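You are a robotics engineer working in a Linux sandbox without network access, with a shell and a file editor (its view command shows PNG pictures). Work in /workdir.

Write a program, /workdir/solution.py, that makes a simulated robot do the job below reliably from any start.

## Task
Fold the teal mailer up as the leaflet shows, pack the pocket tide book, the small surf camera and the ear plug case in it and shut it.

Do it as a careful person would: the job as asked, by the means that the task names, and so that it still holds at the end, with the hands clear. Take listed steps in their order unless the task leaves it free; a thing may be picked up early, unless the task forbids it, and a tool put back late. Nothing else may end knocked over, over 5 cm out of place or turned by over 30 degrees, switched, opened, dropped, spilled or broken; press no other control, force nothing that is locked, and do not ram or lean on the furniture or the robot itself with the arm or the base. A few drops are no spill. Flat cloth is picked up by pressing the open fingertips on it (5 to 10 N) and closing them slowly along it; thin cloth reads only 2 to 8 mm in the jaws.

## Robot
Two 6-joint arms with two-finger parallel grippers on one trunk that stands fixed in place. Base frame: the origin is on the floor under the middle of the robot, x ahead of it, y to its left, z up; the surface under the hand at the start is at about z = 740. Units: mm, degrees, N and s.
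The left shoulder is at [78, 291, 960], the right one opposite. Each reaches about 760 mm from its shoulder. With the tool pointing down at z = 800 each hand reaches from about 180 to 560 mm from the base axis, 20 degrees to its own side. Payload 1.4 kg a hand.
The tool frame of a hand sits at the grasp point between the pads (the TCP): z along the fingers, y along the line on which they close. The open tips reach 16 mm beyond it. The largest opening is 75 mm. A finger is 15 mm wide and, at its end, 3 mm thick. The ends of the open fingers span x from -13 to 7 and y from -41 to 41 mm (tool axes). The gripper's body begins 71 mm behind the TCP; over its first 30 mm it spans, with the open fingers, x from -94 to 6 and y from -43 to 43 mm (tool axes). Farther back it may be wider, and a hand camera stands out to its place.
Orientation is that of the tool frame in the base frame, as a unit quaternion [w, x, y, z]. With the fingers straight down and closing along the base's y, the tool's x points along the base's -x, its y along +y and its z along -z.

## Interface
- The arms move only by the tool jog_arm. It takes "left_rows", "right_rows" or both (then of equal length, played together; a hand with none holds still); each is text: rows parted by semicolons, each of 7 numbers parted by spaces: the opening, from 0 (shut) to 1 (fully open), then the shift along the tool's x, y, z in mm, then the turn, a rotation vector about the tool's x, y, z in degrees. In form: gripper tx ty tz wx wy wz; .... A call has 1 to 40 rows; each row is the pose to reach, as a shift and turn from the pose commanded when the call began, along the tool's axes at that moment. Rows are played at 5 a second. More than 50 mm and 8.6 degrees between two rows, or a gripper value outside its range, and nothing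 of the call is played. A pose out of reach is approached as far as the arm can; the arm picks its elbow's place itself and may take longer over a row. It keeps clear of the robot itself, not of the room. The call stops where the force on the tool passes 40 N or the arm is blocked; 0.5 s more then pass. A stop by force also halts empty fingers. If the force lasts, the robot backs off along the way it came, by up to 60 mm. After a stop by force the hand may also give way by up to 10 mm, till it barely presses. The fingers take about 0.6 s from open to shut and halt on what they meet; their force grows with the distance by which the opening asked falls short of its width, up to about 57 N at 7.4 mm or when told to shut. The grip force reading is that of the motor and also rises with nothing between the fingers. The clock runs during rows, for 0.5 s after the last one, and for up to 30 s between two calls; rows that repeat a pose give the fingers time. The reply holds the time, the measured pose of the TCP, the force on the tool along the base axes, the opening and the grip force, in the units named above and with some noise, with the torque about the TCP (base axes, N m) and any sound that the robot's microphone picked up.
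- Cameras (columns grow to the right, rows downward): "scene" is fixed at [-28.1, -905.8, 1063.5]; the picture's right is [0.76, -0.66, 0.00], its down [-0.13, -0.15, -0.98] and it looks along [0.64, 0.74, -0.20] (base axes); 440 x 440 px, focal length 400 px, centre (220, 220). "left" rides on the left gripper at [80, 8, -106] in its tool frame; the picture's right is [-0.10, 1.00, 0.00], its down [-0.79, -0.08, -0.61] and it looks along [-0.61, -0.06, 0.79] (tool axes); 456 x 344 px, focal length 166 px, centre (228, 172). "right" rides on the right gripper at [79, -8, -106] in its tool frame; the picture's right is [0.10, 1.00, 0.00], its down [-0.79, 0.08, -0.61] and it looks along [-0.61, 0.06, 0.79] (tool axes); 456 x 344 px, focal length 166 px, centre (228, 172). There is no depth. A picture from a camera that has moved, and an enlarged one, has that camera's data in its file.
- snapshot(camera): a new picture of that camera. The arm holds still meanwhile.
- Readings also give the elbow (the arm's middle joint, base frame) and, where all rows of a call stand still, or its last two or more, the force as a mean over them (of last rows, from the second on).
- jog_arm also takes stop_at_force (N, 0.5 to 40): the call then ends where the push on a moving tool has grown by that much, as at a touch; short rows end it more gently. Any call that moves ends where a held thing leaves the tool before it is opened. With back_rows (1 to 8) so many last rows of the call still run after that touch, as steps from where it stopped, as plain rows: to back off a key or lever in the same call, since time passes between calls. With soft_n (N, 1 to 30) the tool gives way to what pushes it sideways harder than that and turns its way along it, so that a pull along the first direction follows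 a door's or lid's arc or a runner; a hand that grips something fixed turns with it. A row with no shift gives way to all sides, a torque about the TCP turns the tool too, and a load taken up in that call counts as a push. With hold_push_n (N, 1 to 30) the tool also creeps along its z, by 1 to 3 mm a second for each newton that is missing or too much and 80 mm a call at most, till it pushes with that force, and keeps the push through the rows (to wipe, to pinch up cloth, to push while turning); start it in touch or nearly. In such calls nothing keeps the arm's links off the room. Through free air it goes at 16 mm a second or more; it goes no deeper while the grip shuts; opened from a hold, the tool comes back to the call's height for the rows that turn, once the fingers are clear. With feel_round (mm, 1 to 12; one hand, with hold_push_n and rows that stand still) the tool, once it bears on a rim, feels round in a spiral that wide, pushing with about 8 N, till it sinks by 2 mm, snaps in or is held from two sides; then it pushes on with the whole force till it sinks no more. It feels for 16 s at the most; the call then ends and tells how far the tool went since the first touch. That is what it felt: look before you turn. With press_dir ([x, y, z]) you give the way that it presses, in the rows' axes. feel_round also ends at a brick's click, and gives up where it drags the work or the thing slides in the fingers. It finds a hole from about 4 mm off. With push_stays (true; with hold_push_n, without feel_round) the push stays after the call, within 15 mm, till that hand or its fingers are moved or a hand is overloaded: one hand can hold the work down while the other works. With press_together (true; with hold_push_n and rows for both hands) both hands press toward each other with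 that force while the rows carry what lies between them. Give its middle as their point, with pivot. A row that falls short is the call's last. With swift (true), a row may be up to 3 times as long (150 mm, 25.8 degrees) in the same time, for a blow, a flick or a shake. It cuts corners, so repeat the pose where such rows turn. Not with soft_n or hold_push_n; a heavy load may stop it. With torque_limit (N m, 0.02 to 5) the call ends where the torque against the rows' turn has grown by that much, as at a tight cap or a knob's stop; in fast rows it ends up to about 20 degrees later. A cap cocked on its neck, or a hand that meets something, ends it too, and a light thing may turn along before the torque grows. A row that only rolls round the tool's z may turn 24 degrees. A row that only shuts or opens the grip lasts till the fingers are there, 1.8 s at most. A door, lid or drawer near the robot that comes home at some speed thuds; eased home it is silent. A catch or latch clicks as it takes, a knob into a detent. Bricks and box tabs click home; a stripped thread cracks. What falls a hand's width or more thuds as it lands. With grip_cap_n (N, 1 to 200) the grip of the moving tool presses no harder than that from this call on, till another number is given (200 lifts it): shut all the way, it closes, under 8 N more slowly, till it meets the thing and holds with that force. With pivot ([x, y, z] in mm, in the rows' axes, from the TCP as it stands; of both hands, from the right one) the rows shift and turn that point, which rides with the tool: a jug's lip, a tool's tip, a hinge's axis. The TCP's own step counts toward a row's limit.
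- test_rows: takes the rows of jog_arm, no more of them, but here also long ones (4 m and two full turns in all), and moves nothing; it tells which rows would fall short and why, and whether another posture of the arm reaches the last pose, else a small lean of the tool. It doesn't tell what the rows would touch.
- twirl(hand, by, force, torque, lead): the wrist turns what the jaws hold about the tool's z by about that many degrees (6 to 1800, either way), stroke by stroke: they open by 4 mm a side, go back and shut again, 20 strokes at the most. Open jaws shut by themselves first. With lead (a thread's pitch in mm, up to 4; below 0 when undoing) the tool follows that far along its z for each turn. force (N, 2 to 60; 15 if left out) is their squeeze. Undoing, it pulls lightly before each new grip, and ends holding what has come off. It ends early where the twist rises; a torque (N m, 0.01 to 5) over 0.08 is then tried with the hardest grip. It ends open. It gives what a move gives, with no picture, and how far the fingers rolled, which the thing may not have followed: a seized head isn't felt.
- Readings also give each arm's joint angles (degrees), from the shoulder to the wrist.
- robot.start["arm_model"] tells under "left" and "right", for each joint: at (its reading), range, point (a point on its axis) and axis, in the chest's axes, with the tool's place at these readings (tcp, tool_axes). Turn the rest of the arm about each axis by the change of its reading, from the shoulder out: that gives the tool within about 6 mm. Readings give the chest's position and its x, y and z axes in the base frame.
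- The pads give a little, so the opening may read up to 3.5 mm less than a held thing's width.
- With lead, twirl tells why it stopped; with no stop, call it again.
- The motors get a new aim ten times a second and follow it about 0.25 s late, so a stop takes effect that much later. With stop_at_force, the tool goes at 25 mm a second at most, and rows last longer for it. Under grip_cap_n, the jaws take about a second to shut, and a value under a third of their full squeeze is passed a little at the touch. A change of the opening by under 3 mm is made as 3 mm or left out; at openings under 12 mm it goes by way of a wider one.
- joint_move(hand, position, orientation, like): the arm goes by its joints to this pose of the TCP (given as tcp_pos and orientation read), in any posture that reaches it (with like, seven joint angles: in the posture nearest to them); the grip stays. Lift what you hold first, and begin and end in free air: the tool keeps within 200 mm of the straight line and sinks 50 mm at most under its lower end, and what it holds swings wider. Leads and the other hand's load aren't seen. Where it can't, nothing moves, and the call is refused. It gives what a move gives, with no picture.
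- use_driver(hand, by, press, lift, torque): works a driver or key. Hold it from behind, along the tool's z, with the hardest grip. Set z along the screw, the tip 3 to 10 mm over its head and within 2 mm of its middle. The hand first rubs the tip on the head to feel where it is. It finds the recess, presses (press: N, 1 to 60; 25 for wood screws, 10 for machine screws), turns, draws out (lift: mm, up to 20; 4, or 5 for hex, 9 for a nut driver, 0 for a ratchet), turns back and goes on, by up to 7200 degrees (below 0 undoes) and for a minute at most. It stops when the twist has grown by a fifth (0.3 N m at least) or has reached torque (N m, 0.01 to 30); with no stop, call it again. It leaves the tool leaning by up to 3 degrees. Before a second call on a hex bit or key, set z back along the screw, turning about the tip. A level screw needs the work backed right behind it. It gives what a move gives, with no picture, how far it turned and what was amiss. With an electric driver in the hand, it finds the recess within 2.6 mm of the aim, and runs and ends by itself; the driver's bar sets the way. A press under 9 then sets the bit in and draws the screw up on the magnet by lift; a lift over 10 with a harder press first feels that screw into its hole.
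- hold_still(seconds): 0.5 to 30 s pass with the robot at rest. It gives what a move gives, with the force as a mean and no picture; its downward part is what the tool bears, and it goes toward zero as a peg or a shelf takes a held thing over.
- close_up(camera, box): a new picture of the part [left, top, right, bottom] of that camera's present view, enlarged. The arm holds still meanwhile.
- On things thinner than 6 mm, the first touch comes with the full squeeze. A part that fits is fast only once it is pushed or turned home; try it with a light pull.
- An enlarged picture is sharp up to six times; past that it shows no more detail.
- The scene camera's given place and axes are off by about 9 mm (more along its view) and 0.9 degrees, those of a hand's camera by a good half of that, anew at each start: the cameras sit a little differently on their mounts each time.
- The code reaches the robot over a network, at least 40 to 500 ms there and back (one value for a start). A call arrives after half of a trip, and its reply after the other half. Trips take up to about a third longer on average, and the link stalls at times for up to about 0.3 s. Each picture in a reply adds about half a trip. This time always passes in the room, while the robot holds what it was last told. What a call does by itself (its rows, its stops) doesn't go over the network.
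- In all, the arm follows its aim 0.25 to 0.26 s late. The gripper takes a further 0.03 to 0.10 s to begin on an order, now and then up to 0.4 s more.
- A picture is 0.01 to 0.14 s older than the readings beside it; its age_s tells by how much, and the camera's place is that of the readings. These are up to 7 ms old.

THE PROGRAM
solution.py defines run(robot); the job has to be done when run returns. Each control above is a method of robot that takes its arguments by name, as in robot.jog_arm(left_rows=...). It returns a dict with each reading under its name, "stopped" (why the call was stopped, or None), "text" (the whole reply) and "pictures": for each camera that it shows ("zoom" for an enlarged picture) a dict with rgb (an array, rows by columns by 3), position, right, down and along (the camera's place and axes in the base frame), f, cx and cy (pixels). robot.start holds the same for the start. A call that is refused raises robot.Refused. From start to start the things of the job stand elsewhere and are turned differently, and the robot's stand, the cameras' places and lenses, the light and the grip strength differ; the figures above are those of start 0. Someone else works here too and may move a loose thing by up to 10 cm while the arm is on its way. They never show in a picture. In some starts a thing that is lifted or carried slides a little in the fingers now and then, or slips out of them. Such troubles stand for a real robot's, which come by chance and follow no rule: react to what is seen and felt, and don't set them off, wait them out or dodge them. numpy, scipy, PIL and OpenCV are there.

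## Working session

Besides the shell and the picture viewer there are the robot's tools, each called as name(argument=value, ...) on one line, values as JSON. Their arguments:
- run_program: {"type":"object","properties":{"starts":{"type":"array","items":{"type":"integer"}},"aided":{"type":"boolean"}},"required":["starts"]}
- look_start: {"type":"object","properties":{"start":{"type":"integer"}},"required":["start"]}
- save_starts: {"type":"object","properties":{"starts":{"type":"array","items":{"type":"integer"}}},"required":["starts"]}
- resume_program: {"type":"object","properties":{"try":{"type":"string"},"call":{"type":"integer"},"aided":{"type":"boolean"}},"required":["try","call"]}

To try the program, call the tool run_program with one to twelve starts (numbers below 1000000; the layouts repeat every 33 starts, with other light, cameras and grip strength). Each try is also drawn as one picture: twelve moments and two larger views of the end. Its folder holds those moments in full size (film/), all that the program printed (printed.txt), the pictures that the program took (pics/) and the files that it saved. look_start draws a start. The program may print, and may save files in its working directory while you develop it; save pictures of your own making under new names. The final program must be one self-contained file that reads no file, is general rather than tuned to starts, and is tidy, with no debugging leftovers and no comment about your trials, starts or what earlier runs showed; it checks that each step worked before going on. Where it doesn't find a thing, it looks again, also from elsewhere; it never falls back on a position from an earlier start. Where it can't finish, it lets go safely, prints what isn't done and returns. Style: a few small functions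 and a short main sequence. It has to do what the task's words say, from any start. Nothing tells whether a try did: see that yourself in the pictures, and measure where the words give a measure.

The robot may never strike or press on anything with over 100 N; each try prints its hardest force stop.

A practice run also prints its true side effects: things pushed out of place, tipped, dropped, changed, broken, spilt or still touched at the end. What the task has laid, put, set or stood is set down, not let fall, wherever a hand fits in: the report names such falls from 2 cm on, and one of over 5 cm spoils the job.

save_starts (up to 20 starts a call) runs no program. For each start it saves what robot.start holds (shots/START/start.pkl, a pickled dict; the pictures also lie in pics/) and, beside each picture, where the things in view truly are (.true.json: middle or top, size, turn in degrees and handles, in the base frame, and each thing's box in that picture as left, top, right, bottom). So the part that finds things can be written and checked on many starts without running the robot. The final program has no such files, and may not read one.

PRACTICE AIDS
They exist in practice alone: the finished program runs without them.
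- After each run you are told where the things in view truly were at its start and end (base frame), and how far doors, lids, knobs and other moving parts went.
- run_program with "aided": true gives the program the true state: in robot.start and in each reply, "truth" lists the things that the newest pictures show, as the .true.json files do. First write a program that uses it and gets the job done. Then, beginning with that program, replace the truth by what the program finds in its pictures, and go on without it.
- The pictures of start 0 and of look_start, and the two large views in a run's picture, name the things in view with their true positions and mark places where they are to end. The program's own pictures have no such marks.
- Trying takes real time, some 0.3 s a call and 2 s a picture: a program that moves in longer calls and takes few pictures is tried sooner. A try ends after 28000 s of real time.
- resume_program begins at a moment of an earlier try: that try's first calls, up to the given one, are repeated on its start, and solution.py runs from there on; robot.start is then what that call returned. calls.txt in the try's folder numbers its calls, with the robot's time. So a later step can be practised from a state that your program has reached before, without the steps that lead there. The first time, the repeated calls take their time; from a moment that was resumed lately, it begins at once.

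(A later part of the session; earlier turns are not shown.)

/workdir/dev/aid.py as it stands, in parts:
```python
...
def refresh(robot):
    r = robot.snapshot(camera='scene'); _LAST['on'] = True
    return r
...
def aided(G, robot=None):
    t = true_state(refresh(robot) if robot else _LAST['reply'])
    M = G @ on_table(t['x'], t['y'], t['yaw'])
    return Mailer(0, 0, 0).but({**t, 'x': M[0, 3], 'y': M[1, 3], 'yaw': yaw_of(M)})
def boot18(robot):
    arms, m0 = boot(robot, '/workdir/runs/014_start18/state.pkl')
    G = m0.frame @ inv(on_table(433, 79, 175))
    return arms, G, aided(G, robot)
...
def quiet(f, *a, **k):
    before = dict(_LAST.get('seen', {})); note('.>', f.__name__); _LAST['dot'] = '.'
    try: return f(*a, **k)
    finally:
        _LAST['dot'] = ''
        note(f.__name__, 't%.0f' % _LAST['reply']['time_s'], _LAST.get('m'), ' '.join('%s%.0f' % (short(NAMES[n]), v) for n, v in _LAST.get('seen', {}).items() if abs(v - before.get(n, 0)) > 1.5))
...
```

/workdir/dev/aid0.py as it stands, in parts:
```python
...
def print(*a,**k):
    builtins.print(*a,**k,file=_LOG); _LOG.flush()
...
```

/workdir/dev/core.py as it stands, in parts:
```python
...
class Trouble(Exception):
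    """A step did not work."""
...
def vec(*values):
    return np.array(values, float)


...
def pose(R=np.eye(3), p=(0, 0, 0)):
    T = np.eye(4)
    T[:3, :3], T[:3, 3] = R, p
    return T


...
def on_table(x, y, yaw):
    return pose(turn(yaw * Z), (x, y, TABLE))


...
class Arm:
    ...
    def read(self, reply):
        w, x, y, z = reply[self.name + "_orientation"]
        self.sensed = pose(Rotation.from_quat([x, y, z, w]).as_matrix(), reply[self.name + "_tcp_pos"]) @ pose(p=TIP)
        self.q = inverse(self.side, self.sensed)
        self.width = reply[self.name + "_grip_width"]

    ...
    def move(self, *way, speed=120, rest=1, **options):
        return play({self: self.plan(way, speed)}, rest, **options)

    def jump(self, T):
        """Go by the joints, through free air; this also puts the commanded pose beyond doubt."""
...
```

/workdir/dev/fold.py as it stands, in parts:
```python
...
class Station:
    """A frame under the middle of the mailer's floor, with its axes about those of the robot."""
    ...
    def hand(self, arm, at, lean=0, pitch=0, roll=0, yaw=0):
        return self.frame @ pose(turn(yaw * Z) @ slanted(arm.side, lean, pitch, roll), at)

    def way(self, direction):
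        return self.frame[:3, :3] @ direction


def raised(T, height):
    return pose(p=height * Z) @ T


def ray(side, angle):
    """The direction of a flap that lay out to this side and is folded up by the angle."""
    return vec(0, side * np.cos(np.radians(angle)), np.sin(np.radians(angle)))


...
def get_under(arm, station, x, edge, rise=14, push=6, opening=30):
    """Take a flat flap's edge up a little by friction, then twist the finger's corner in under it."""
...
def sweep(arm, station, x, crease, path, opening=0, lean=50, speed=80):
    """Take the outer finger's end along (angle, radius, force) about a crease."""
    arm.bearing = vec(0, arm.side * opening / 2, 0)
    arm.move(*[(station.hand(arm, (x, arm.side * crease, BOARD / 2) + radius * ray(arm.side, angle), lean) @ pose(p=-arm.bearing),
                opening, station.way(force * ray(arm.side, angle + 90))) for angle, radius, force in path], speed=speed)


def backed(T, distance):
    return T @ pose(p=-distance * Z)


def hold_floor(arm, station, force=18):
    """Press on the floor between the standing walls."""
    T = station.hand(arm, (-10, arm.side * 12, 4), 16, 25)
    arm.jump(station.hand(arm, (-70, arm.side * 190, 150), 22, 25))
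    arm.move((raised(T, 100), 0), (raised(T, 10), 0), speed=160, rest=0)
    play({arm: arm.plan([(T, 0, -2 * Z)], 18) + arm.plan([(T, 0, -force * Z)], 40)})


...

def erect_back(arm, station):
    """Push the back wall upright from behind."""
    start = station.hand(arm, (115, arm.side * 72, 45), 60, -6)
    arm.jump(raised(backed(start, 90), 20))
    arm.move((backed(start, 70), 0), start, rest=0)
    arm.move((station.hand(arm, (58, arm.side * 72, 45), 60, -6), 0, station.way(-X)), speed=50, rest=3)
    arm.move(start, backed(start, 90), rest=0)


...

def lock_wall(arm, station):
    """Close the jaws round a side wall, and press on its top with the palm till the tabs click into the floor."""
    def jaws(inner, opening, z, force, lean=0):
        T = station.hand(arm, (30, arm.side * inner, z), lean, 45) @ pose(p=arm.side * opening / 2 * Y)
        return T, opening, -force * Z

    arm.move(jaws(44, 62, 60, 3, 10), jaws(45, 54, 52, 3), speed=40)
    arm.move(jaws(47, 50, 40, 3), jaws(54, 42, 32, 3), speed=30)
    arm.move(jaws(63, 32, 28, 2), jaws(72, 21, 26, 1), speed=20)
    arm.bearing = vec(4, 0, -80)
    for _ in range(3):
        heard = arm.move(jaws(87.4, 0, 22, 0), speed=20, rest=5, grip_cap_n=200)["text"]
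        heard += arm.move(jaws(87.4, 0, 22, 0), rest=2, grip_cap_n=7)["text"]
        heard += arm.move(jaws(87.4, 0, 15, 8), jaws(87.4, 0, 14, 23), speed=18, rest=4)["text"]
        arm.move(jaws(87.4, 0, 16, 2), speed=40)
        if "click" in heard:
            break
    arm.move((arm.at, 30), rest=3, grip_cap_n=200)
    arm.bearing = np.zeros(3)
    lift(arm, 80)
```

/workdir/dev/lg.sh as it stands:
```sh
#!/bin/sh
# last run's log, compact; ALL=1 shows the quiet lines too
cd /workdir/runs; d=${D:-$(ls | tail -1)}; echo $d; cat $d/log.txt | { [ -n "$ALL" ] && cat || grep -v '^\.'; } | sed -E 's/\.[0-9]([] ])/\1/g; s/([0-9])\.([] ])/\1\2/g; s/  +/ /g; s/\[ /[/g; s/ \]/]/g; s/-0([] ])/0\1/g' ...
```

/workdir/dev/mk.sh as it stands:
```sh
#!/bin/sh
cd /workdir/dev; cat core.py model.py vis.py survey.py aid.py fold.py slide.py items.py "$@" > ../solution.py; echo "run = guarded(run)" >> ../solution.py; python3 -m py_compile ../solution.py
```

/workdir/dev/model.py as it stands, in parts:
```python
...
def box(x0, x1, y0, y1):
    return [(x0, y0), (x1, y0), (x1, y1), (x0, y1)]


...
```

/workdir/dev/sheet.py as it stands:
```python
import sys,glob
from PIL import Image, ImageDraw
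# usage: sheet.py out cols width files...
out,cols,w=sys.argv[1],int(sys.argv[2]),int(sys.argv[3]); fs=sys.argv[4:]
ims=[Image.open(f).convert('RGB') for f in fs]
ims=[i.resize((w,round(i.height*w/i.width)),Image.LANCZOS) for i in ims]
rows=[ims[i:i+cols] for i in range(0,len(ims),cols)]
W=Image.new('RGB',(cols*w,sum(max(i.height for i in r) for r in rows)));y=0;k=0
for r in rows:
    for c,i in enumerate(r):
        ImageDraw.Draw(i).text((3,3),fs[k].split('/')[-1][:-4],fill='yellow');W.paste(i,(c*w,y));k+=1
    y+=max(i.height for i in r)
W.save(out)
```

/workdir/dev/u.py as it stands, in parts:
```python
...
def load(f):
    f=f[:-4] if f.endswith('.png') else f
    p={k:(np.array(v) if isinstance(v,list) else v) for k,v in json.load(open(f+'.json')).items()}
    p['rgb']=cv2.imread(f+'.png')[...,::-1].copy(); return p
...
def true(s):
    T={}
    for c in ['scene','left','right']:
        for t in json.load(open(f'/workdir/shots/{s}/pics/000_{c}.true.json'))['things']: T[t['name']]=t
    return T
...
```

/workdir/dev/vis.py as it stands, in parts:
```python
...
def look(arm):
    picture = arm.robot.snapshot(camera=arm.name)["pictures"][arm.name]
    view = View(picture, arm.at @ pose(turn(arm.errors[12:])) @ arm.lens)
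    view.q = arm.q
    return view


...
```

resume_program(try="039_start18", call=110, aided=true)

```text
start 18: the program ran to its end; ended at 373 s after 68 calls; force stops 0; side effects: lost mailer left side is still touched; lost mailer left inner is still touched; picture: runs/056_start18/film.png
truly, at the start (base frame, mm): teal mailer middle [433.0, 79.0, 741.0], turned 175.0 degrees; pocket tide book middle [633.0, 312.0, 748.0], turned 135.0 degrees; teal mailer inside top [432.0, 75.0, 743.0], turned 175.0 degrees; small surf camera middle [420.0, -291.0, 752.0], turned 172.0 degrees; ear plug case middle [297.0, 305.0, 749.0], turned -176.0 degrees; teal mailer right back ear middle [315.0, 4.0, 741.0], turned to 0.0 degrees (shut 90.0, open 0.0); teal mailer right lid wing middle [316.0, -82.0, 741.0], turned to 0.0 degrees (shut 90.0, open 0.0); teal mailer right wall top middle [276.0, 92.0, 741.0], turned to -0.0 degrees (shut 90.0, open 0.0); teal mailer right inner wall middle [242.0, 95.0, 741.0], turned to -0.0 degrees (shut 90.0, open 0.0); teal mailer right outer wall middle [311.0, 89.0, 741.0], turned to -0.0 degrees (shut 90.0, open 0.0); teal mailer right front ear middle [329.0, 172.0, 741.0], turned to -0.0 degrees (shut 90.0, open 0.0); teal mailer back wall middle [426.0, -7.0, 741.0], turned to -0.0 degrees (shut 90.0, open 0.0); teal mailer lid middle [418.0, -90.0, 741.0], turned to -0.0 degrees (shut 90.0, open 0.0); teal mailer front wall middle [440.0, 164.0, 741.0], turned to 0.0 degrees (shut 90.0, open 0.0); teal mailer tuck flap middle [412.0, -170.0, 741.0], turned to -0.0 degrees (shut 90.0, open 0.0); teal mailer left lid wing middle [521.0, -99.0, 741.0], turned to 0.0 degrees (shut 90.0, open 0.0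)
truly, at the end (base frame, mm): teal mailer middle [186.0, 246.0, 816.0], turned -93.0 degrees; pocket tide book middle [633.0, 312.0, 748.0], turned 135.0 degrees; small surf camera middle [299.0, -339.0, 752.0], turned 179.0 degrees; teal mailer left outer wall middle [220.0, 333.0, 796.0], turned to 90.4 degrees (shut 90.0, open 0.0); teal mailer left back ear middle [229.0, 319.0, 764.0], turned to 90.0 degrees (shut 90.0, open 0.0); teal mailer left front ear middle [215.0, 340.0, 829.0], turned to 89.9 degrees (shut 90.0, open 0.0); teal mailer left lid wing middle [316.0, 326.0, 746.0], turned to 9.2 degrees (shut 90.0, open 0.0); teal mailer back wall middle [228.0, 229.0, 767.0], turned to 80.7 degrees (shut 90.0, open 0.0); teal mailer front wall middle [204.0, 263.0, 877.0], turned to 81.8 degrees (shut 90.0, open 0.0); teal mailer lid middle [312.0, 227.0, 772.0], turned to 1.5 degrees (shut 90.0, open 0.0); teal mailer tuck flap middle [391.0, 225.0, 779.0], turned to 0.8 degrees (shut 90.0, open 0.0); teal mailer right back ear middle [222.0, 122.0, 793.0], turned to -14.7 degrees (shut 90.0, open 0.0); teal mailer right lid wing middle [307.0, 129.0, 802.0], turned to -0.2 degrees (shut 90.0, open 0.0); teal mailer right front ear middle [199.0, 157.0, 908.0], turned to 1.3 degrees (shut 90.0, open 0.0); teal mailer right outer wall middle [180.0, 129.0, 851.0], turned to -0.4 degrees (shut 90.0, open 0.0); teal mailer right inner wall middle [178.0, 62.0, 871.0], turned to 0.9 degrees (shut 90.0, open 0.0)
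truly, parts that move: teal mailer right back ear turns from 90 (shut) to 0 (open) degrees: 0 at the start, -15 to 0 on the way, -14.7 at the end; teal mailer right lid wing turns from 90 (shut) to 0 (open) degrees: 0 at the start, -0.3 to 0 on the way, -0.2 at the end; teal mailer right wall top turns from 90 (shut) to 0 (open) degrees: -0 at the start, -0.1 to -0 on the way, -0.1 at the end; teal mailer right inner wall turns from 90 (shut) to 0 (open) degrees: -0 at the start, -0.1 to 1 on the way, 0.9 at the end; teal mailer right outer wall turns from 90 (shut) to 0 (open) degrees: -0 at the start, -0.4 to 1.9 on the way, -0.4 at the end; teal mailer right front ear turns from 90 (shut) to 0 (open) degrees: -0 at the start, -0.9 to 1.3 on the way, 1.3 at the end; teal mailer back wall turns from 90 (shut) to 0 (open) degrees: -0 at the start, -0 to 92.1 on the way, 80.7 at the end; teal mailer lid turns from 90 (shut) to 0 (open) degrees: -0 at the start, -1.7 to 1.5 on the way, 1.5 at the end
ERR Trouble('the left hand cannot reach [215. 327. 744.]')
```

```bash
cd /workdir/dev; ./lg.sh 40; grep -o "heard.*" ../runs/$(ls ../runs | tail -1)/log.txt
```

```text
056_start18
park t217 [402 135 0 0] fr84 ba86 Rbe-15 Lbe-15
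set_mailer t231 [404 -4 -90 1] ba82
t236 l[328 148 897] e[0 -1 7] F[2 0 0] w30
park t237 [404 -4 -90 1] 
hold_floor t244 [404 -4 -90 1] 
fold_ear t262 [404 -4 -90 1] fr76 Lfe93
fold_ear t283 [404 -4 -90 1] ba69 Lbe88
erect_back t291 [404 -4 -90 1] ba88
under -17.694026995441106 21.578038347917648
roll_wall t321 [404 -4 -90 1] Lbe90 Lfe98 Lo90 Lt69 Li36
release_floor t326 [404 -4 -90 1] 
lock_wall t365 [413 10 -89 15] fr80 ba86 Lfe89 Lo89 Li103 Ro2
park t367 [212 312 -95 52] ba81 Li97
park t368 [212 312 -95 52] 
hold_floor t373 [185 246 -93 78] fr82 Lo90 Lt59 Ro0 Lw9
lution.py", line 898, in run
 quiet(hold_floor, arm.other, S)
 ~~~~~^^^^^^^^^^^^^^^^^^^^^^^^^^
 File "solution.py", line 615, in quiet
 try: return f(*a, **k)
 ~^^^^^^^^^
 File "solution.py", line 702, in hold_floor
 play({arm: arm.plan([(T, 0, -2 * Z)], 18) + arm.plan([(T, 0, -force * Z)], 40)})
 ~~~~~~~~^^^^^^^^^^^^^^^^^^^^^^
 File "solution.py", line 175, in plan
 T, A, F, before = self.within(T), self.aim, self.force, self.aim
 ~~~~~~~~~~~^^^
 File "solution.py", line 156, in within
 raise Trouble(f"the {self.name} hand cannot reach {T[:3, 3].round()}")
<run_path>.Trouble: the left hand cannot reach [215 327 744]
```

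```bash
cd /workdir/dev; ALL=1 W=150 ./lg.sh 200 | sed -n '/> roll_wall/,/^park t367/p'; ALL=1 W=150 ./lg.sh 200 | sed -n '/> fold_ear/,/^erect/p' | head -24
```

```text
.> roll_wall
.t292 l[411 219 780] e[-3 0 -4] F[2 1 -1] w0
.t293 l[412 219 754] e[-3 0 -1] F[-4 0 2] w30
.t295 l[411 220 746] e[-3 0 1] F[-2 1 9] w30
.t297 l[412 211 747] e[-2 0 2] F[-4 9 6] w31
.t301 l[419 197 772] e[0 -17 11] F[1 2 4] w30 Lo8 Lt8 Li7
under -17.694026995441106 21.578038347917648
.t304 l[417 197 763] e[0 -1 0] F[-2 -1 1] w30 Lt5 Li4
.t307 l[416 138 853] e[-1 -2 0] F[0 0 -1] w30 Lo57 Lt8 Li7
.t310 l[417 239 784] e[0 0 -1] F[1 1 -1] w30 Lo24 Lt1 Li1
.t312 l[414 202 760] e[-2 0 0] F[2 1 -2] w0
.t316 l[409 90 855] e[-1 -2 3] F[-3 2 1] w0 Lbe90 Lo90 Lt6 Li5
.t320 l[437 78 804] e[-9 -3 -6] F[-1 1 4] w66 Lfe96 Lt65 Li14
.t321 l[443 77 789] e[-3 0 -4] F[0 1 3] w66 Lfe98 Lt69 Li36
roll_wall t321 [404 -4 -90 1] Lbe90 Lfe98 Lo90 Lt69 Li36
.> release_floor
.t324 r[410 -9 844] e[0 0 0] F[0 0 -3] w0
.t326 r[354 -189 892] e[0 0 2] F[3 2 0] w0
release_floor t326 [404 -4 -90 1] 
.> lock_wall
.t328 l[444 73 786] e[-4 -1 -5] F[-2 2 1] w54 M(405 0 -90 t0) Li54
.t330 l[443 79 767] e[-5 1 -4] F[0 -3 1] w41 M(404 -3 -90 t0) Lfe92 Li87
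.t332 l[447 82 766] e[-1 -2 0] F[0 0 0] w20 M(406 -9 -91 t0) Lfe89 Li110 |stopped in row 4 (left hand): the held thing left the tool; the commanded po
.t334 l[447 83 765] e[0 -1 0] F[-1 0 7] w20
.t336 l[449 85 764] e[0 -4 2] F[-2 -1 6] w8 M(408 -13 -90 t1) fr78 Li122
.t337 l[449 85 764] e[0 -4 2] F[-1 -1 6] w8
.t341 l[444 89 755] e[-3 0 1] F[-7 1 29] w8
.t343 l[451 86 764] e[2 -3 8] F[-3 -1 3] w8 M(410 -12 -90 t1) fr80 Li120
.t345 l[452 87 765] e[3 -2 3] F[0 -1 -3] w8
.t346 l[452 87 765] e[3 -2 3] F[0 -2 -1] w8
.t350 l[447 91 755] e[-1 1 1] F[-5 0 26] w8 M(413 -11 -90 t1)
.t352 l[454 87 764] e[5 -2 8] F[-1 -1 3] w8
.t354 l[453 88 765] e[4 -1 3] F[1 -2 -1] w8 M(411 -9 -90 t1)
.t356 l[453 88 765] e[4 -1 3] F[2 -2 -2] w8
.t359 l[446 92 755] e[-2 2 1] F[-6 2 26] w8
.t361 l[453 88 764] e[5 -1 8] F[-2 0 3] w8 M(413 -10 -90 t0)
.t363 l[454 88 765] e[0 0 0] F[2 -1 0] w30 M(413 1 -90 t0) Lo89 Li103
.t365 l[454 90 842] e[0 1 -1] F[1 0 -2] w30 M(413 10 -89 t15) ba86 Ro2
lock_wall t365 [413 10 -89 15] fr80 ba86 Lfe89 Lo89 Li103 Ro2
.> park
.t367 l[268 381 924] e[-1 1 -6] F[1 -1 -2] w30 M(212 312 -95 t52) ba81 Li97
park t367 [212 312 -95 52] ba81 Li97
.> fold_ear
.t245 l[335 191 831] e[2 2 2] F[1 1 1] w30
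.t247 l[330 127 763] e[-3 0 0] F[-1 1 2] w0
.t249 l[397 94 769] e[-3 0 0] F[0 1 0] w0 Lfe90
.t251 l[377 58 761] e[-9 -2 -2] F[1 0 0] w0 fr76 Lfe156
.t260 l[377 58 761] e[-9 -2 -2] F[2 2 1] w0
.t262 l[383 160 797] e[0 0 0] F[1 0 -3] w0 Lfe93
fold_ear t262 [404 -4 -90 1] fr76 Lfe93
.> fold_ear
.t264 l[513 190 833] e[0 -1 4] F[-4 -1 1] w0
.t265 l[512 131 763] e[-1 0 0] F[2 1 1] w0
.t268 l[433 93 768] e[-2 -1 -1] F[3 0 -2] w0 ba84 Lbe93
.t271 l[456 60 771] e[6 0 7] F[1 -1 -2] w0 ba69 Lbe149
.t279 l[456 60 771] e[6 0 7] F[1 1 -2] w0
.t283 l[430 160 796] e[0 0 0] F[0 -1 -2] w0 Lbe88
fold_ear t283 [404 -4 -90 1] ba69 Lbe88
.> erect_back
.t285 l[547 156 857] e[5 2 8] F[1 0 1] w0
.t286 l[532 75 784] e[-1 0 0] F[-7 0 2] w0
.t289 l[474 75 781] e[-2 0 -3] F[3 0 -2] w0 ba92
.t291 l[542 155 827] e[0 1 -2] F[6 0 -2] w0 ba88
erect_back t291 [404 -4 -90 1] ba88
```

```bash
cd /workdir/dev
python3 - <<'E'
s=open('fold.py').read()
a=s.index('def erect_back'); b=s.index('def lock_wall')
s=s[:a]+'''def erect(arm, station, end):
    """Push the front (end -1) or back (end 1) wall upright from outside."""
    def at(x):
        return station.hand(arm, (end * x, arm.side * 72, 45), 60, -6 if end > 0 else 30)

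    start = at(115 if end > 0 else 88)
    arm.jump(raised(backed(start, 90), 20))
    arm.move((backed(start, 70), 0), start, rest=0)
    arm.move((at(58), 0, station.way(-end * X)), speed=50, rest=4)
    arm.move(start, backed(start, 90), rest=0)


def raise_side(arm, station):
    """Fold an outer side wall up against the ears."""
    get_under(arm, station, 0, 222.5, 11, 7)
    sweep(arm, station, 0, 90.7, [(a, 118, 1.5) for a in range(15, 91, 5)], 30, 54)
    sweep(arm, station, 0, 90.7, [(a, 120, 0) for a in (70, 50, 35)] + [(25, 130, 0), (20, 175, 0)], 30, 54, 120)


def roll_wall(arm, station):
    """Push a raised side wall upright and fold its inner half over till it points into the box."""
    side = arm.side

    def pushing(centre, radius, angle, force, lean, pitch=25, opening=0, x=-8):
        at = vec(x, side * centre[0], centre[1]) + radius * ray(side, angle)
        T = station.hand(arm, at, lean, pitch) @ pose(p=side * opening / 2 * Y)
        return T, opening, station.way(force * ray(side, angle + 90))

    arm.bearing = np.zeros(3)
    arm.jump(pushing((90.7, 1.4), 190, 25, 0, 50, 10)[0])
    arm.move(pushing((90.7, 1.4), 170, 18, 0, 50, 8), pushing((90.7, 1.4), 110, 20, 0, 50, 8), rest=0)
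    arm.move(*[pushing((90.7, 1.4), 110, a, 1.5, 50, min(a / 2.5, 25)) for a in range(30, 91, 10)], speed=80)
    arm.bearing = vec(0, side * 15, 0)
    arm.move(*[pushing((90.7, 64.5), 46, a, 2.5, 50 - (a - 90) / 3, 25 + (a - 90) / 3, min(a - 80, 66), -8 + 0.6 * (a - 90))
               for a in range(100, 151, 10)], speed=60)
    arm.move(*[pushing((88, 66), 44, a, 3, 22, 45, 66, 28) for a in range(160, 181, 10)], speed=60)


'''+s[b:]
s=s.replace('''        if "click" in heard:
            break
''','''        if "click" in heard:
            break
    else:
        raise Trouble("the tabs of a side wall did not click")
''')
open('fold.py','w').write(s)
E
cat > e21.py <<'E'
def run(robot):
    arms, G, m = boot18(robot); L, R = arms
    L.opening = 0; quiet(park, R)
    B = on_table(415, 0, -90)
    quiet(set_mailer, L, m, B)
    L.move(Station(aided(G)).hand(L, (-90, 150, 150), 20, 20))
    for arm in arms:
        quiet(park, arm); S = Station(aided(G, robot))
        quiet(hold_floor, arm.other, S)
        for end in (-1, 1):
            quiet(fold_ear, arm, S, end)
        if arm is L: quiet(park, arm); quiet(release_floor, arm.other, S)
    for end in (1, -1): quiet(erect, R, S, end)
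    quiet(raise_side, R, S); quiet(park, R); quiet(release_floor, L, S); quiet(park, L)
    for arm in arms:
        S = Station(aided(G, robot))
        quiet(hold_floor, arm.other, S)
        if arm is L: quiet(raise_side, L, S)
        quiet(roll_wall, arm, S); refresh(robot)
        quiet(release_floor, arm.other, S)
        quiet(lock_wall, arm, S)
        quiet(park, arm)
    quiet(park, L)
    look(L); look(R)
E
./mk.sh e21.py
```

```text
(no output)
```

resume_program(try="039_start18", call=110, aided=true)

```text
start 18: the program ran to its end; ended at 359 s after 58 calls; force stops 1, the hardest at 40 N; side effects: lost mailer is still touched; picture: runs/057_start18/film.png
truly, at the start (base frame, mm): teal mailer middle [433.0, 79.0, 741.0], turned 175.0 degrees; pocket tide book middle [633.0, 312.0, 748.0], turned 135.0 degrees; teal mailer inside top [432.0, 75.0, 743.0], turned 175.0 degrees; small surf camera middle [420.0, -291.0, 752.0], turned 172.0 degrees; ear plug case middle [297.0, 305.0, 749.0], turned -176.0 degrees; teal mailer right back ear middle [315.0, 4.0, 741.0], turned to 0.0 degrees (shut 90.0, open 0.0); teal mailer right lid wing middle [316.0, -82.0, 741.0], turned to 0.0 degrees (shut 90.0, open 0.0); teal mailer right wall top middle [276.0, 92.0, 741.0], turned to -0.0 degrees (shut 90.0, open 0.0); teal mailer right inner wall middle [242.0, 95.0, 741.0], turned to -0.0 degrees (shut 90.0, open 0.0); teal mailer right outer wall middle [311.0, 89.0, 741.0], turned to -0.0 degrees (shut 90.0, open 0.0); teal mailer right front ear middle [329.0, 172.0, 741.0], turned to -0.0 degrees (shut 90.0, open 0.0); teal mailer back wall middle [426.0, -7.0, 741.0], turned to -0.0 degrees (shut 90.0, open 0.0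); teal mailer lid middle [418.0, -90.0, 741.0], turned to -0.0 degrees (shut 90.0, open 0.0); teal mailer front wall middle [440.0, 164.0, 741.0], turned to 0.0 degrees (shut 90.0, open 0.0); teal mailer tuck flap middle [412.0, -170.0, 741.0], turned to -0.0 degrees (shut 90.0, open 0.0); teal mailer left lid wing middle [521.0, -99.0, 741.0], turned to 0.0 degrees (shut 90.0, open 0.0)
truly, at the end (base frame, mm): teal mailer middle [408.0, -3.0, 741.0], turned -90.0 degrees; pocket tide book middle [633.0, 312.0, 748.0], turned 135.0 degrees; teal mailer inside top [412.0, -3.0, 743.0], turned -90.0 degrees; small surf camera middle [299.0, -339.0, 752.0], turned 179.0 degrees; teal mailer right inner wall middle [408.0, -195.0, 742.0], turned to -0.1 degrees (shut 90.0, open 0.0); teal mailer front wall middle [351.0, -3.0, 773.0], turned to 84.4 degrees (shut 90.0, open 0.0); teal mailer right wall top middle [408.0, -161.0, 742.0], turned to -0.1 degrees (shut 90.0, open 0.0); teal mailer back wall middle [464.0, -3.0, 773.0], turned to 87.1 degrees (shut 90.0, open 0.0); teal mailer left front ear middle [375.0, 83.0, 774.0], turned to 92.9 degrees (shut 90.0, open 0.0); teal mailer left back ear middle [440.0, 85.0, 773.0], turned to 87.6 degrees (shut 90.0, open 0.0); teal mailer right outer wall middle [408.0, -126.0, 742.0], turned to 0.2 degrees (shut 90.0, open 0.0); teal mailer right front ear middle [375.0, -89.0, 774.0], turned to 93.7 degrees (shut 90.0, open 0.0); teal mailer left outer wall middle [408.0, 119.0, 742.0], turned to 0.3 degrees (shut 90.0, open 0.0); teal mailer right back ear middle [440.0, -93.0, 773.0], turned to 85.5 degrees (shut 90.0, open 0.0); teal mailer lid middle [468.0, -3.0, 857.0], turned to 0.1 degrees (shut 90.0, open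 0.0); teal mailer left wall top middle [408.0, 154.0, 742.0], turned to 0.0 degrees (shut 90.0, open 0.0)
truly, parts that move: teal mailer right back ear turns from 90 (shut) to 0 (open) degrees: 0 at the start, -15 to 144.7 on the way, 85.5 at the end; teal mailer right lid wing turns from 90 (shut) to 0 (open) degrees: 0 at the start, -0.3 to 1.5 on the way, 1.4 at the end; teal mailer right wall top turns from 90 (shut) to 0 (open) degrees: -0 at the start, -0.1 to -0 on the way, -0.1 at the end; teal mailer right inner wall turns from 90 (shut) to 0 (open) degrees: -0 at the start, -0.1 to -0 on the way, -0.1 at the end; teal mailer right outer wall turns from 90 (shut) to 0 (open) degrees: -0 at the start, -0 to 0.7 on the way, 0.2 at the end; teal mailer right front ear turns from 90 (shut) to 0 (open) degrees: -0 at the start, -1.5 to 158 on the way, 93.7 at the end; teal mailer back wall turns from 90 (shut) to 0 (open) degrees: -0 at the start, -0 to 92.5 on the way, 87.1 at the end; teal mailer lid turns from 90 (shut) to 0 (open) degrees: -0 at the start, -0.2 to 0.1 on the way, 0.1 at the end
ERR Trouble('a move was stopped: stopped in row 5 (left hand): the force on the tool passed its limit at 40 N (the readings are from after the stop); the commanded pose is now the measured one')
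```

```bash
cd /workdir/dev; ./lg.sh 40; grep -o "heard.*" ../runs/$(ls ../runs | tail -1)/log.txt
```

```text
057_start18
park t217 [402 135 0 0] fr84 ba86 Rbe-15 Lbe-15
set_mailer t231 [405 -4 -90 0] ba83
t236 l[331 149 896] e[1 -1 6] F[2 0 0] w31
park t237 [405 -4 -90 0] 
hold_floor t244 [405 -4 -90 0] 
fold_ear t262 [405 -4 -90 0] fr76 Lfe93
fold_ear t283 [405 -4 -90 0] ba69 Lbe88
park t285 [405 -4 -90 0] 
release_floor t290 [405 -4 -90 0] 
park t291 [405 -4 -90 0] 
hold_floor t297 [405 -4 -90 0] 
fold_ear t315 [405 -4 -90 0] Rfe94
fold_ear t337 [407 -4 -90 0] Rbe86
erect t345 [407 -4 -90 0] ba88
erect t353 [407 -4 -90 0] fr84
raise_side t359 [407 -4 -90 0] 
 ~~~~~~~~~^^^^^^^^^^^^^^^^^^^^^^^^^^^^^^^
 File "solution.py", line 674, in get_under
 arm.move((pad(edge, 1, lean, -4, -6), opening, push * inward - 3 * Z), speed=30)
 ~~~~~~~~^^^^^^^^^^^^^^^^^^^^^^^^^^^^^^^^^^^^^^^^^^^^^^^^^^^^^^^^^^^^^^^^^^^^^^^^
 File "solution.py", line 193, in move
 return play({self: self.plan(way, speed)}, rest, **options)
 File "solution.py", line 227, in play
 raise Trouble(f"a move was stopped: {stop or 'out of reach'}") from watch(reply, list(plans))
<run_path>.Trouble: a move was stopped: stopped in row 5 (left hand): the force on the tool passed its limit at 40 N (the readings are from after the stop); the commanded pose is now the mea
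```

```bash
cd /workdir/dev; ALL=1 W=170 ./lg.sh 200 | sed -n '/^park t291/,/^raise_side/p'; grep -h "stopped in row.*force\|stopped.*force" ../runs/0[34]*/log.txt | cut -c1-120 | head
```

```text
park t291 [405 -4 -90 0] 
.> hold_floor
.t292 l[350 192 889] e[1 2 0] F[2 1 1] w0
.t295 l[408 16 751] e[-3 2 -2] F[0 1 2] w0
.t297 l[404 21 743] e[-7 7 0] F[-2 2 25] w0
hold_floor t297 [405 -4 -90 0] 
.> fold_ear
.t298 r[343 -190 832] e[2 -2 3] F[0 -1 2] w0
.t300 r[336 -127 762] e[-4 0 -1] F[0 -2 1] w0
.t302 r[403 -89 770] e[-2 1 0] F[2 -2 -3] w0 fr84 Rfe93
.t304 r[382 -56 762] e[-8 1 -1] F[1 0 2] w0 fr75 Rfe156
.t313 r[382 -56 762] e[-8 1 -1] F[2 0 1] w0 Rfe158
.t315 r[392 -157 798] e[2 0 1] F[0 1 -3] w0 Rfe94
fold_ear t315 [405 -4 -90 0] Rfe94
.> fold_ear
.t317 r[518 -182 829] e[-2 2 0] F[0 1 1] w0
.t319 r[521 -123 770] e[1 1 6] F[2 -1 0] w0
.t321 r[437 -88 768] e[-4 1 -1] F[2 -1 -2] w0 ba80 Rbe93
.t324 r[461 -54 772] e[6 1 8] F[2 -1 -2] w0 ba68 Rbe145
.t333 r[461 -54 772] e[6 1 8] F[1 1 -1] w0 M(407 -4 -90 t0)
.t337 r[437 -156 797] e[0 0 0] F[4 -2 -2] w0 Rbe86
fold_ear t337 [407 -4 -90 0] Rbe86
.> erect
.t338 r[549 -147 851] e[0 -1 2] F[3 -1 0] w0
.t340 r[540 -68 782] e[1 0 -2] F[-3 -1 2] w0
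.t343 r[480 -70 781] e[0 -1 -3] F[-2 0 0] w0 ba92
.t345 r[547 -147 824] e[-2 -2 -5] F[-1 1 0] w0 ba88
erect t345 [407 -4 -90 0] ba88
.> erect
.t347 r[287 -139 841] e[-3 0 -2] F[2 -1 -2] w0
.t349 r[333 -71 783] e[-1 0 -1] F[0 -1 3] w0
.t351 r[360 -71 783] e[-4 0 -1] F[-4 -4 4] w0 fr92
.t353 r[293 -140 824] e[1 -1 0] F[3 1 -2] w0 fr84
erect t353 [407 -4 -90 0] fr84
.> raise_side
.t355 r[423 -212 788] e[0 2 3] F[-6 0 -1] w0
.t356 r[422 -213 754] e[-2 1 -1] F[0 0 3] w30
.t358 r[421 -214 745] e[-2 1 0] F[1 0 8] w30
.t359 r[420 -210 746] e[0 0 0] F[0 0 0] w30 |stopped in row 5 (left hand): the force on the tool passed its limit at 40 N (the readings are from after the stop); the comm
raise_side t359 [407 -4 -90 0] 
t443 r[487.  -76.9 755.5] e[0. 0. 0.] F[-1. -1.  3.] w9 M(454 7 -87 t1) Rt66 Ri114 |stopped in row 1 (right hand): the f
<run_path>.Trouble: a move was stopped: stopped in row 1 (right hand): the force on the tool passed its limit at 40 N (t
```

```bash
cd /workdir/dev; sed -i 's/def hold_floor(arm, station, force=18)/def hold_floor(arm, station, force=14)/' fold.py; ./mk.sh e21.py
```

```text
(no output)
```

resume_program(try="039_start18", call=110, aided=true)

```text
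start 18: the program ran to its end; ended at 352 s after 54 calls; force stops 0; side effects: lost mailer is still touched; picture: runs/058_start18/film.png
truly, at the start (base frame, mm): teal mailer middle [433.0, 79.0, 741.0], turned 175.0 degrees; pocket tide book middle [633.0, 312.0, 748.0], turned 135.0 degrees; teal mailer inside top [432.0, 75.0, 743.0], turned 175.0 degrees; small surf camera middle [420.0, -291.0, 752.0], turned 172.0 degrees; ear plug case middle [297.0, 305.0, 749.0], turned -176.0 degrees; teal mailer right back ear middle [315.0, 4.0, 741.0], turned to 0.0 degrees (shut 90.0, open 0.0); teal mailer right lid wing middle [316.0, -82.0, 741.0], turned to 0.0 degrees (shut 90.0, open 0.0); teal mailer right wall top middle [276.0, 92.0, 741.0], turned to -0.0 degrees (shut 90.0, open 0.0); teal mailer right inner wall middle [242.0, 95.0, 741.0], turned to -0.0 degrees (shut 90.0, open 0.0); teal mailer right outer wall middle [311.0, 89.0, 741.0], turned to -0.0 degrees (shut 90.0, open 0.0); teal mailer right front ear middle [329.0, 172.0, 741.0], turned to -0.0 degrees (shut 90.0, open 0.0); teal mailer back wall middle [426.0, -7.0, 741.0], turned to -0.0 degrees (shut 90.0, open 0.0); teal mailer lid middle [418.0, -90.0, 741.0], turned to -0.0 degrees (shut 90.0, open 0.0); teal mailer front wall middle [440.0, 164.0, 741.0], turned to 0.0 degrees (shut 90.0, open 0.0); teal mailer tuck flap middle [412.0, -170.0, 741.0], turned to -0.0 degrees (shut 90.0, open 0.0); teal mailer left lid wing middle [521.0, -99.0, 741.0], turned to 0.0 degrees (shut 90.0, open 0.0)
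truly, at the end (base frame, mm): teal mailer middle [406.0, -4.0, 741.0], turned -90.0 degrees; pocket tide book middle [633.0, 312.0, 748.0], turned 135.0 degrees; teal mailer inside top [410.0, -4.0, 743.0], turned -90.0 degrees; teal mailer front wall middle [349.0, -4.0, 773.0], turned to 84.4 degrees (shut 90.0, open 0.0); teal mailer left front ear middle [373.0, 82.0, 774.0], turned to 93.5 degrees (shut 90.0, open 0.0); teal mailer back wall middle [461.0, -4.0, 773.0], turned to 87.9 degrees (shut 90.0, open 0.0); teal mailer right front ear middle [373.0, -90.0, 774.0], turned to 94.5 degrees (shut 90.0, open 0.0); teal mailer left back ear middle [437.0, 85.0, 772.0], turned to 87.0 degrees (shut 90.0, open 0.0); teal mailer left outer wall middle [406.0, 118.0, 742.0], turned to 0.3 degrees (shut 90.0, open 0.0); teal mailer right back ear middle [438.0, -93.0, 772.0], turned to 85.3 degrees (shut 90.0, open 0.0); teal mailer lid middle [464.0, -4.0, 857.0], turned to 0.0 degrees (shut 90.0, open 0.0); teal mailer right outer wall middle [406.0, -127.0, 742.0], turned to 0.2 degrees (shut 90.0, open 0.0); teal mailer right wall top middle [406.0, -161.0, 742.0], turned to -0.1 degrees (shut 90.0, open 0.0); teal mailer left wall top middle [406.0, 153.0, 742.0], turned to 0.0 degrees (shut 90.0, open 0.0); teal mailer left lid wing middle [464.0, 99.0, 857.0], turned to 0.1 degrees (shut 90.0, open 0.0); teal mailer right inner wall middle [406.0, -196.0, 742.0], turned to -0.1 degrees (shut 90.0, open 0.0)
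truly, parts that move: teal mailer right back ear turns from 90 (shut) to 0 (open) degrees: 0 at the start, -15 to 144.2 on the way, 85.3 at the end; teal mailer right lid wing turns from 90 (shut) to 0 (open) degrees: 0 at the start, -0.3 to 1.3 on the way, 1.3 at the end; teal mailer right wall top turns from 90 (shut) to 0 (open) degrees: -0 at the start, -0.1 to -0 on the way, -0.1 at the end; teal mailer right inner wall turns from 90 (shut) to 0 (open) degrees: -0 at the start, -0.1 to -0 on the way, -0.1 at the end; teal mailer right outer wall turns from 90 (shut) to 0 (open) degrees: -0 at the start, -0 to 0.7 on the way, 0.2 at the end; teal mailer right front ear turns from 90 (shut) to 0 (open) degrees: -0 at the start, -0.9 to 159.2 on the way, 94.5 at the end; teal mailer back wall turns from 90 (shut) to 0 (open) degrees: -0 at the start, -0 to 92.5 on the way, 87.9 at the end; teal mailer lid turns from 90 (shut) to 0 (open) degrees: -0 at the start, -0.2 to -0 on the way, 0 at the end
ERR Trouble('a move was stopped: out of reach')
```

```bash
cd /workdir/dev; ./lg.sh 40 | tail -28; grep -o "heard.*" ../runs/$(ls ../runs | tail -1)/log.txt
```

```text
fold_ear t262 [405 -4 -90 0] fr76 Lfe94
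fold_ear t283 [405 -4 -90 0] ba69 Lbe87
park t284 [405 -4 -90 0] 
release_floor t288 [405 -4 -90 0] 
park t290 [405 -4 -90 0] 
hold_floor t296 [405 -4 -90 0] 
fold_ear t314 [405 -4 -90 0] Rfe94
fold_ear t335 [405 -4 -90 0] Rbe85
erect t344 [405 -4 -90 0] ba88
erect t352 [405 -4 -90 0] fr84
run
 try: f(robot)
 ~^^^^^^^
 File "solution.py", line 914, in run
 for end in (1, -1): quiet(erect, R, S, end)
 ~~~~~^^^^^^^^^^^^^^^^^^
 File "solution.py", line 615, in quiet
 try: return f(*a, **k)
 ~^^^^^^^^^
 File "solution.py", line 750, in erect
 arm.move(start, backed(start, 90), rest=0)
 ~~~~~~~~^^^^^^^^^^^^^^^^^^^^^^^^^^^^^^^^^^
 File "solution.py", line 193, in move
 return play({self: self.plan(way, speed)}, rest, **options)
 File "solution.py", line 227, in play
 raise Trouble(f"a move was stopped: {stop or 'out of reach'}") from watch(reply, list(plans))
<run_path>.Trouble: a move was stopped: out of reach
```

```bash
cd /workdir/dev; ALL=1 W=330 ./lg.sh 200 | grep -B4 "out of reach" | head -8; ALL=1 W=150 ./lg.sh 200 | grep -A3 "> hold_floor"
```

```text
.> erect
.t346 r[294 -139 846] e[3 0 2] F[3 -1 -2] w0
.t348 r[332 -70 783] e[-2 1 -1] F[-1 -1 3] w0
.t350 r[359 -70 783] e[-5 0 -1] F[-4 -4 6] w0 fr93
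.t352 r[323 -102 805] e[0 0 0] F[5 0 -4] w0 fr84 |right hand out of reach, approached as far as the arm can: row 4 (row 4: the arm would meet the robot's body; short by 4 mm and 1 degrees)
--
 ~~~~~~~~^^^^^^^^^^^^^^^^^^^^^^^^^^^^^^^^^^
 File "solution.py", line 193, in move
.> hold_floor
.t238 r[356 -190 889] e[1 -1 0] F[2 -1 2] w30
.t241 r[408 -11 752] e[-3 -1 -1] F[1 0 2] w0
.t244 r[405 -16 743] e[-6 -6 0] F[-3 -3 21] w0
--
.> hold_floor
.t291 l[349 192 888] e[1 1 -1] F[2 1 0] w0
.t294 l[407 15 751] e[-3 1 -2] F[0 0 2] w0
.t296 l[404 18 744] e[-6 4 0] F[-3 4 22] w0
```

```bash
cd /workdir/dev; sed -i 's/-6 if end > 0 else 30/-6 if end > 0 else 18/' fold.py; sed -i 's/on_table(415, 0, -90)/on_table(425, 0, -90)/' e21.py; ./mk.sh e21.py
```

```text
(no output)
```

resume_program(try="039_start18", call=110, aided=true)

```text
start 18: the program ran to its end; ended at 467 s after 107 calls; force stops 0; side effects: lost mailer left side is still touched; lost mailer left inner is still touched; lost mailer left roll is still touched; picture: runs/059_start18/film.png
truly, at the start (base frame, mm): teal mailer middle [433.0, 79.0, 741.0], turned 175.0 degrees; pocket tide book middle [633.0, 312.0, 748.0], turned 135.0 degrees; teal mailer inside top [432.0, 75.0, 743.0], turned 175.0 degrees; small surf camera middle [420.0, -291.0, 752.0], turned 172.0 degrees; ear plug case middle [297.0, 305.0, 749.0], turned -176.0 degrees; teal mailer right back ear middle [315.0, 4.0, 741.0], turned to 0.0 degrees (shut 90.0, open 0.0); teal mailer right lid wing middle [316.0, -82.0, 741.0], turned to 0.0 degrees (shut 90.0, open 0.0); teal mailer right wall top middle [276.0, 92.0, 741.0], turned to -0.0 degrees (shut 90.0, open 0.0); teal mailer right inner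 wall middle [242.0, 95.0, 741.0], turned to -0.0 degrees (shut 90.0, open 0.0); teal mailer right outer wall middle [311.0, 89.0, 741.0], turned to -0.0 degrees (shut 90.0, open 0.0); teal mailer right front ear middle [329.0, 172.0, 741.0], turned to -0.0 degrees (shut 90.0, open 0.0); teal mailer back wall middle [426.0, -7.0, 741.0], turned to -0.0 degrees (shut 90.0, open 0.0); teal mailer lid middle [418.0, -90.0, 741.0], turned to -0.0 degrees (shut 90.0, open 0.0); teal mailer front wall middle [440.0, 164.0, 741.0], turned to 0.0 degrees (shut 90.0, open 0.0); teal mailer tuck flap middle [412.0, -170.0, 741.0], turned to -0.0 degrees (shut 90.0, open 0.0); teal mailer left lid wing middle [521.0, -99.0, 741.0], turned to 0.0 degrees (shut 90.0, open 0.0)
truly, at the end (base frame, mm): teal mailer middle [417.0, -7.0, 742.0], turned -89.0 degrees; pocket tide book middle [633.0, 312.0, 748.0], turned 135.0 degrees; teal mailer inside top [421.0, -7.0, 743.0], turned -89.0 degrees; small surf camera middle [299.0, -339.0, 752.0], turned 179.0 degrees; teal mailer left back ear middle [451.0, 81.0, 775.0], turned to 89.8 degrees (shut 90.0, open 0.0); teal mailer left outer wall middle [416.0, 84.0, 773.0], turned to 90.2 degrees (shut 90.0, open 0.0); teal mailer left inner wall middle [416.0, 78.0, 776.0], turned to 115.9 degrees (shut 90.0, open 0.0); teal mailer left front ear middle [382.0, 80.0, 774.0], turned to 89.7 degrees (shut 90.0, open 0.0); teal mailer back wall middle [476.0, -6.0, 773.0], turned to 81.3 degrees (shut 90.0, open 0.0); teal mailer left lid wing middle [488.0, 97.0, 856.0], turned to 0.1 degrees (shut 90.0, open 0.0); teal mailer front wall middle [360.0, -7.0, 773.0], turned to 84.1 degrees (shut 90.0, open 0.0); teal mailer right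 inner wall middle [419.0, -179.0, 800.0], turned to 0.3 degrees (shut 90.0, open 0.0); teal mailer lid middle [489.0, -6.0, 856.0], turned to -0.8 degrees (shut 90.0, open 0.0); teal mailer right wall top middle [418.0, -152.0, 780.0], turned to 0.2 degrees (shut 90.0, open 0.0); teal mailer right front ear middle [384.0, -93.0, 774.0], turned to 93.3 degrees (shut 90.0, open 0.0); teal mailer right lid wing middle [490.0, -109.0, 856.0], turned to -0.2 degrees (shut 90.0, open 0.0)
truly, parts that move: teal mailer right back ear turns from 90 (shut) to 0 (open) degrees: 0 at the start, -15 to 129.5 on the way, 75.8 at the end; teal mailer right lid wing turns from 90 (shut) to 0 (open) degrees: 0 at the start, -0.8 to 0 on the way, -0.2 at the end; teal mailer right wall top turns from 90 (shut) to 0 (open) degrees: -0 at the start, -0.1 to 0.3 on the way, 0.2 at the end; teal mailer right inner wall turns from 90 (shut) to 0 (open) degrees: -0 at the start, -0.1 to 8.6 on the way, 0.3 at the end; teal mailer right outer wall turns from 90 (shut) to 0 (open) degrees: -0 at the start, -0 to 86.9 on the way, 35.4 at the end; teal mailer right front ear turns from 90 (shut) to 0 (open) degrees: -0 at the start, -0.9 to 158.1 on the way, 93.3 at the end; teal mailer back wall turns from 90 (shut) to 0 (open) degrees: -0 at the start, -0 to 92.5 on the way, 81.3 at the end; teal mailer lid turns from 90 (shut) to 0 (open) degrees: -0 at the start, -1 to -0 on the way, -0.8 at the end
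ERR Trouble('the tabs of a side wall did not click')
```

```bash
cd /workdir/dev; ./lg.sh 40 | tail -34; grep -o "heard.*" ../runs/$(ls ../runs | tail -1)/log.txt
```

```text
park t284 [415 -5 -90 1] 
release_floor t288 [415 -5 -90 1] 
park t290 [415 -5 -90 1] 
hold_floor t296 [415 -5 -90 1] 
fold_ear t314 [415 -5 -90 1] Rfe94
fold_ear t335 [415 -5 -90 1] ba56 Rbe76
erect t343 [417 -4 -89 0] ba78
erect t351 [417 -4 -89 0] fr84
under 2.4713873723019333 7.807112690154083
under -15.079727319818147 23.041832546777705
raise_side t384 [417 -4 -89 0] ba74 Ro35
park t385 [417 -4 -89 0] 
release_floor t389 [417 -4 -89 0] 
park t391 [417 -4 -89 0] 
hold_floor t397 [417 -4 -89 0] 
under -18.510869867222738 20.948223002565182
raise_side t417 [417 -4 -89 0] Lo36
roll_wall t428 [419 -4 -89 0] Lbe99 Lo90 Lt65 Li39
release_floor t433 [419 -4 -89 0] 
lock_wall t467 [418 -8 -90 0] ba80 Lbe89 Lfe90
Traceback (most recent call last):
 File "solution.py", line 606, in run
 try: f(robot)
 ~^^^^^^^
 File "solution.py", line 922, in run
 quiet(lock_wall, arm, S)
 ~~~~~^^^^^^^^^^^^^^^^^^^
 File "solution.py", line 615, in quiet
 try: return f(*a, **k)
 ~^^^^^^^^^
 File "solution.py", line 797, in lock_wall
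 raise Trouble("the tabs of a side wall did not click")
<run_path>.Trouble: the tabs of a side wall did not click
```

```bash
cd /workdir/dev; ALL=1 W=150 ./lg.sh 300 | sed -n '/^fold_ear t314/,/^erect t343/p;/^raise_side t417/,/^lock_wall/p'
```

```text
fold_ear t314 [415 -5 -90 1] Rfe94
.> fold_ear
.t316 r[528 -184 828] e[-2 1 0] F[-8 2 0] w0
.t317 r[533 -124 778] e[3 0 14] F[-2 0 1] w0
.t320 r[445 -90 766] e[-6 0 -3] F[2 -2 -3] w0 ba54 Rbe86
.t323 r[462 -54 764] e[-2 2 0] F[1 -1 -3] w0 ba42 Rfe97 Rbe130
.t332 r[462 -54 764] e[-2 2 0] F[0 -1 -4] w0
.t335 r[447 -156 796] e[0 0 0] F[-1 1 -3] w0 ba56 Rfe94 Rbe76
fold_ear t335 [415 -5 -90 1] ba56 Rbe76
.> erect
.t337 r[559 -148 851] e[0 -2 1] F[-1 0 0] w0
.t338 r[556 -78 789] e[7 -9 4] F[-3 -5 2] w0 M(417 -4 -89 t0) ba63
.t341 r[493 -73 783] e[1 -3 -1] F[1 -1 -1] w0 ba92
.t343 r[561 -147 837] e[2 -1 7] F[-3 1 0] w0 ba78
erect t343 [417 -4 -89 0] ba78
raise_side t417 [417 -4 -89 0] Lo36
.> roll_wall
.t418 l[416 262 819] e[0 -2 -2] F[4 1 -3] w30
.t420 l[417 194 778] e[-1 -1 0] F[0 2 0] w0
.t423 l[423 89 856] e[0 -3 4] F[-2 1 2] w0 Lbe90 Lo90 Lt6 Li5
.t427 l[449 77 805] e[-10 -5 -6] F[-2 1 2] w66 M(419 -4 -89 t0) Lfe97 Lbe99 Lt61 Li16
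.t428 l[456 77 789] e[-2 0 -4] F[0 2 3] w66 Lfe94 Lt65 Li39
roll_wall t428 [419 -4 -89 0] Lbe99 Lo90 Lt65 Li39
.> release_floor
.t431 r[424 -9 843] e[0 0 0] F[-2 -2 -2] w0
.t433 r[371 -189 891] e[1 0 1] F[3 0 0] w0
release_floor t433 [419 -4 -89 0] 
.> lock_wall
.t435 l[458 73 786] e[-3 -1 -5] F[-2 2 2] w54 M(419 -1 -89 t0)
.t437 l[459 78 769] e[-1 0 -2] F[3 -2 2] w42 M(419 -5 -88 t0) Lbe93
.t439 l[462 81 767] e[0 -4 1] F[-2 0 5] w22 M(420 -11 -89 t0) Lfe90 Lbe89
.t441 l[465 86 766] e[3 -4 4] F[-1 -2 4] w8 M(423 -13 -89 t2)
.t443 l[465 85 767] e[4 -5 5] F[-2 0 3] w14 M(424 -11 -89 t0) ba76
.t446 l[460 85 753] e[0 -5 0] F[-2 0 24] w24
.t448 l[467 81 761] e[6 -8 5] F[0 -1 2] w24 ba78
.t451 l[462 90 762] e[1 0 0] F[1 -1 -2] w8 M(418 -9 -90 t2)
.t452 l[462 90 762] e[1 0 0] F[1 -1 -2] w10
.t456 l[455 94 750] e[-6 3 -3] F[-2 1 26] w11 M(418 -8 -90 t0) ba80
.t458 l[462 90 759] e[1 0 3] F[0 0 4] w10
.t460 l[460 91 760] e[0 1 -1] F[2 -1 -3] w8
.t461 l[460 91 760] e[0 1 -1] F[2 -1 -2] w9
.t465 l[454 95 749] e[-7 5 -4] F[-3 1 26] w9
.t467 l[460 92 758] e[0 1 2] F[-1 1 4] w9
lock_wall t467 [418 -8 -90 0] ba80 Lbe89 Lfe90
```

```bash
cd /workdir; python3 - <<'E'
import json,glob
for n in (18,):
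    for f in glob.glob(f'shots/{n}/pics/*scene.true.json'):
        d=json.load(open(f)); d=d['things'] if isinstance(d,dict) else d
        print([ (t['name'],t.get('centre'),t.get('size'),t.get('yaw')) for t in d if 'mailer' not in t['name']])
E
ls runs/059_start18/film; cd runs/059_start18; python3 ../../dev/sheet.py /workdir/v/a.png 3 450 film/0[3-8]*
```

```text
[('pocket tide book', [633.0, 312.0, 748.0], [80.0, 52.0, 16.0], 135.0), ('small surf camera', [420.0, -291.0, 752.0], [58.0, 40.0, 24.0], 172.0), ('ear plug case', [297.0, 305.0, 749.0], [46.0, 46.0, 18.0], -176.0)]
00_213s.png
01_229s.png
02_237s.png
03_265s.png
04_279s.png
05_312s.png
06_332s.png
07_368s.png
08_388s.png
09_414s.png
10_429s.png
11_467s.png
```

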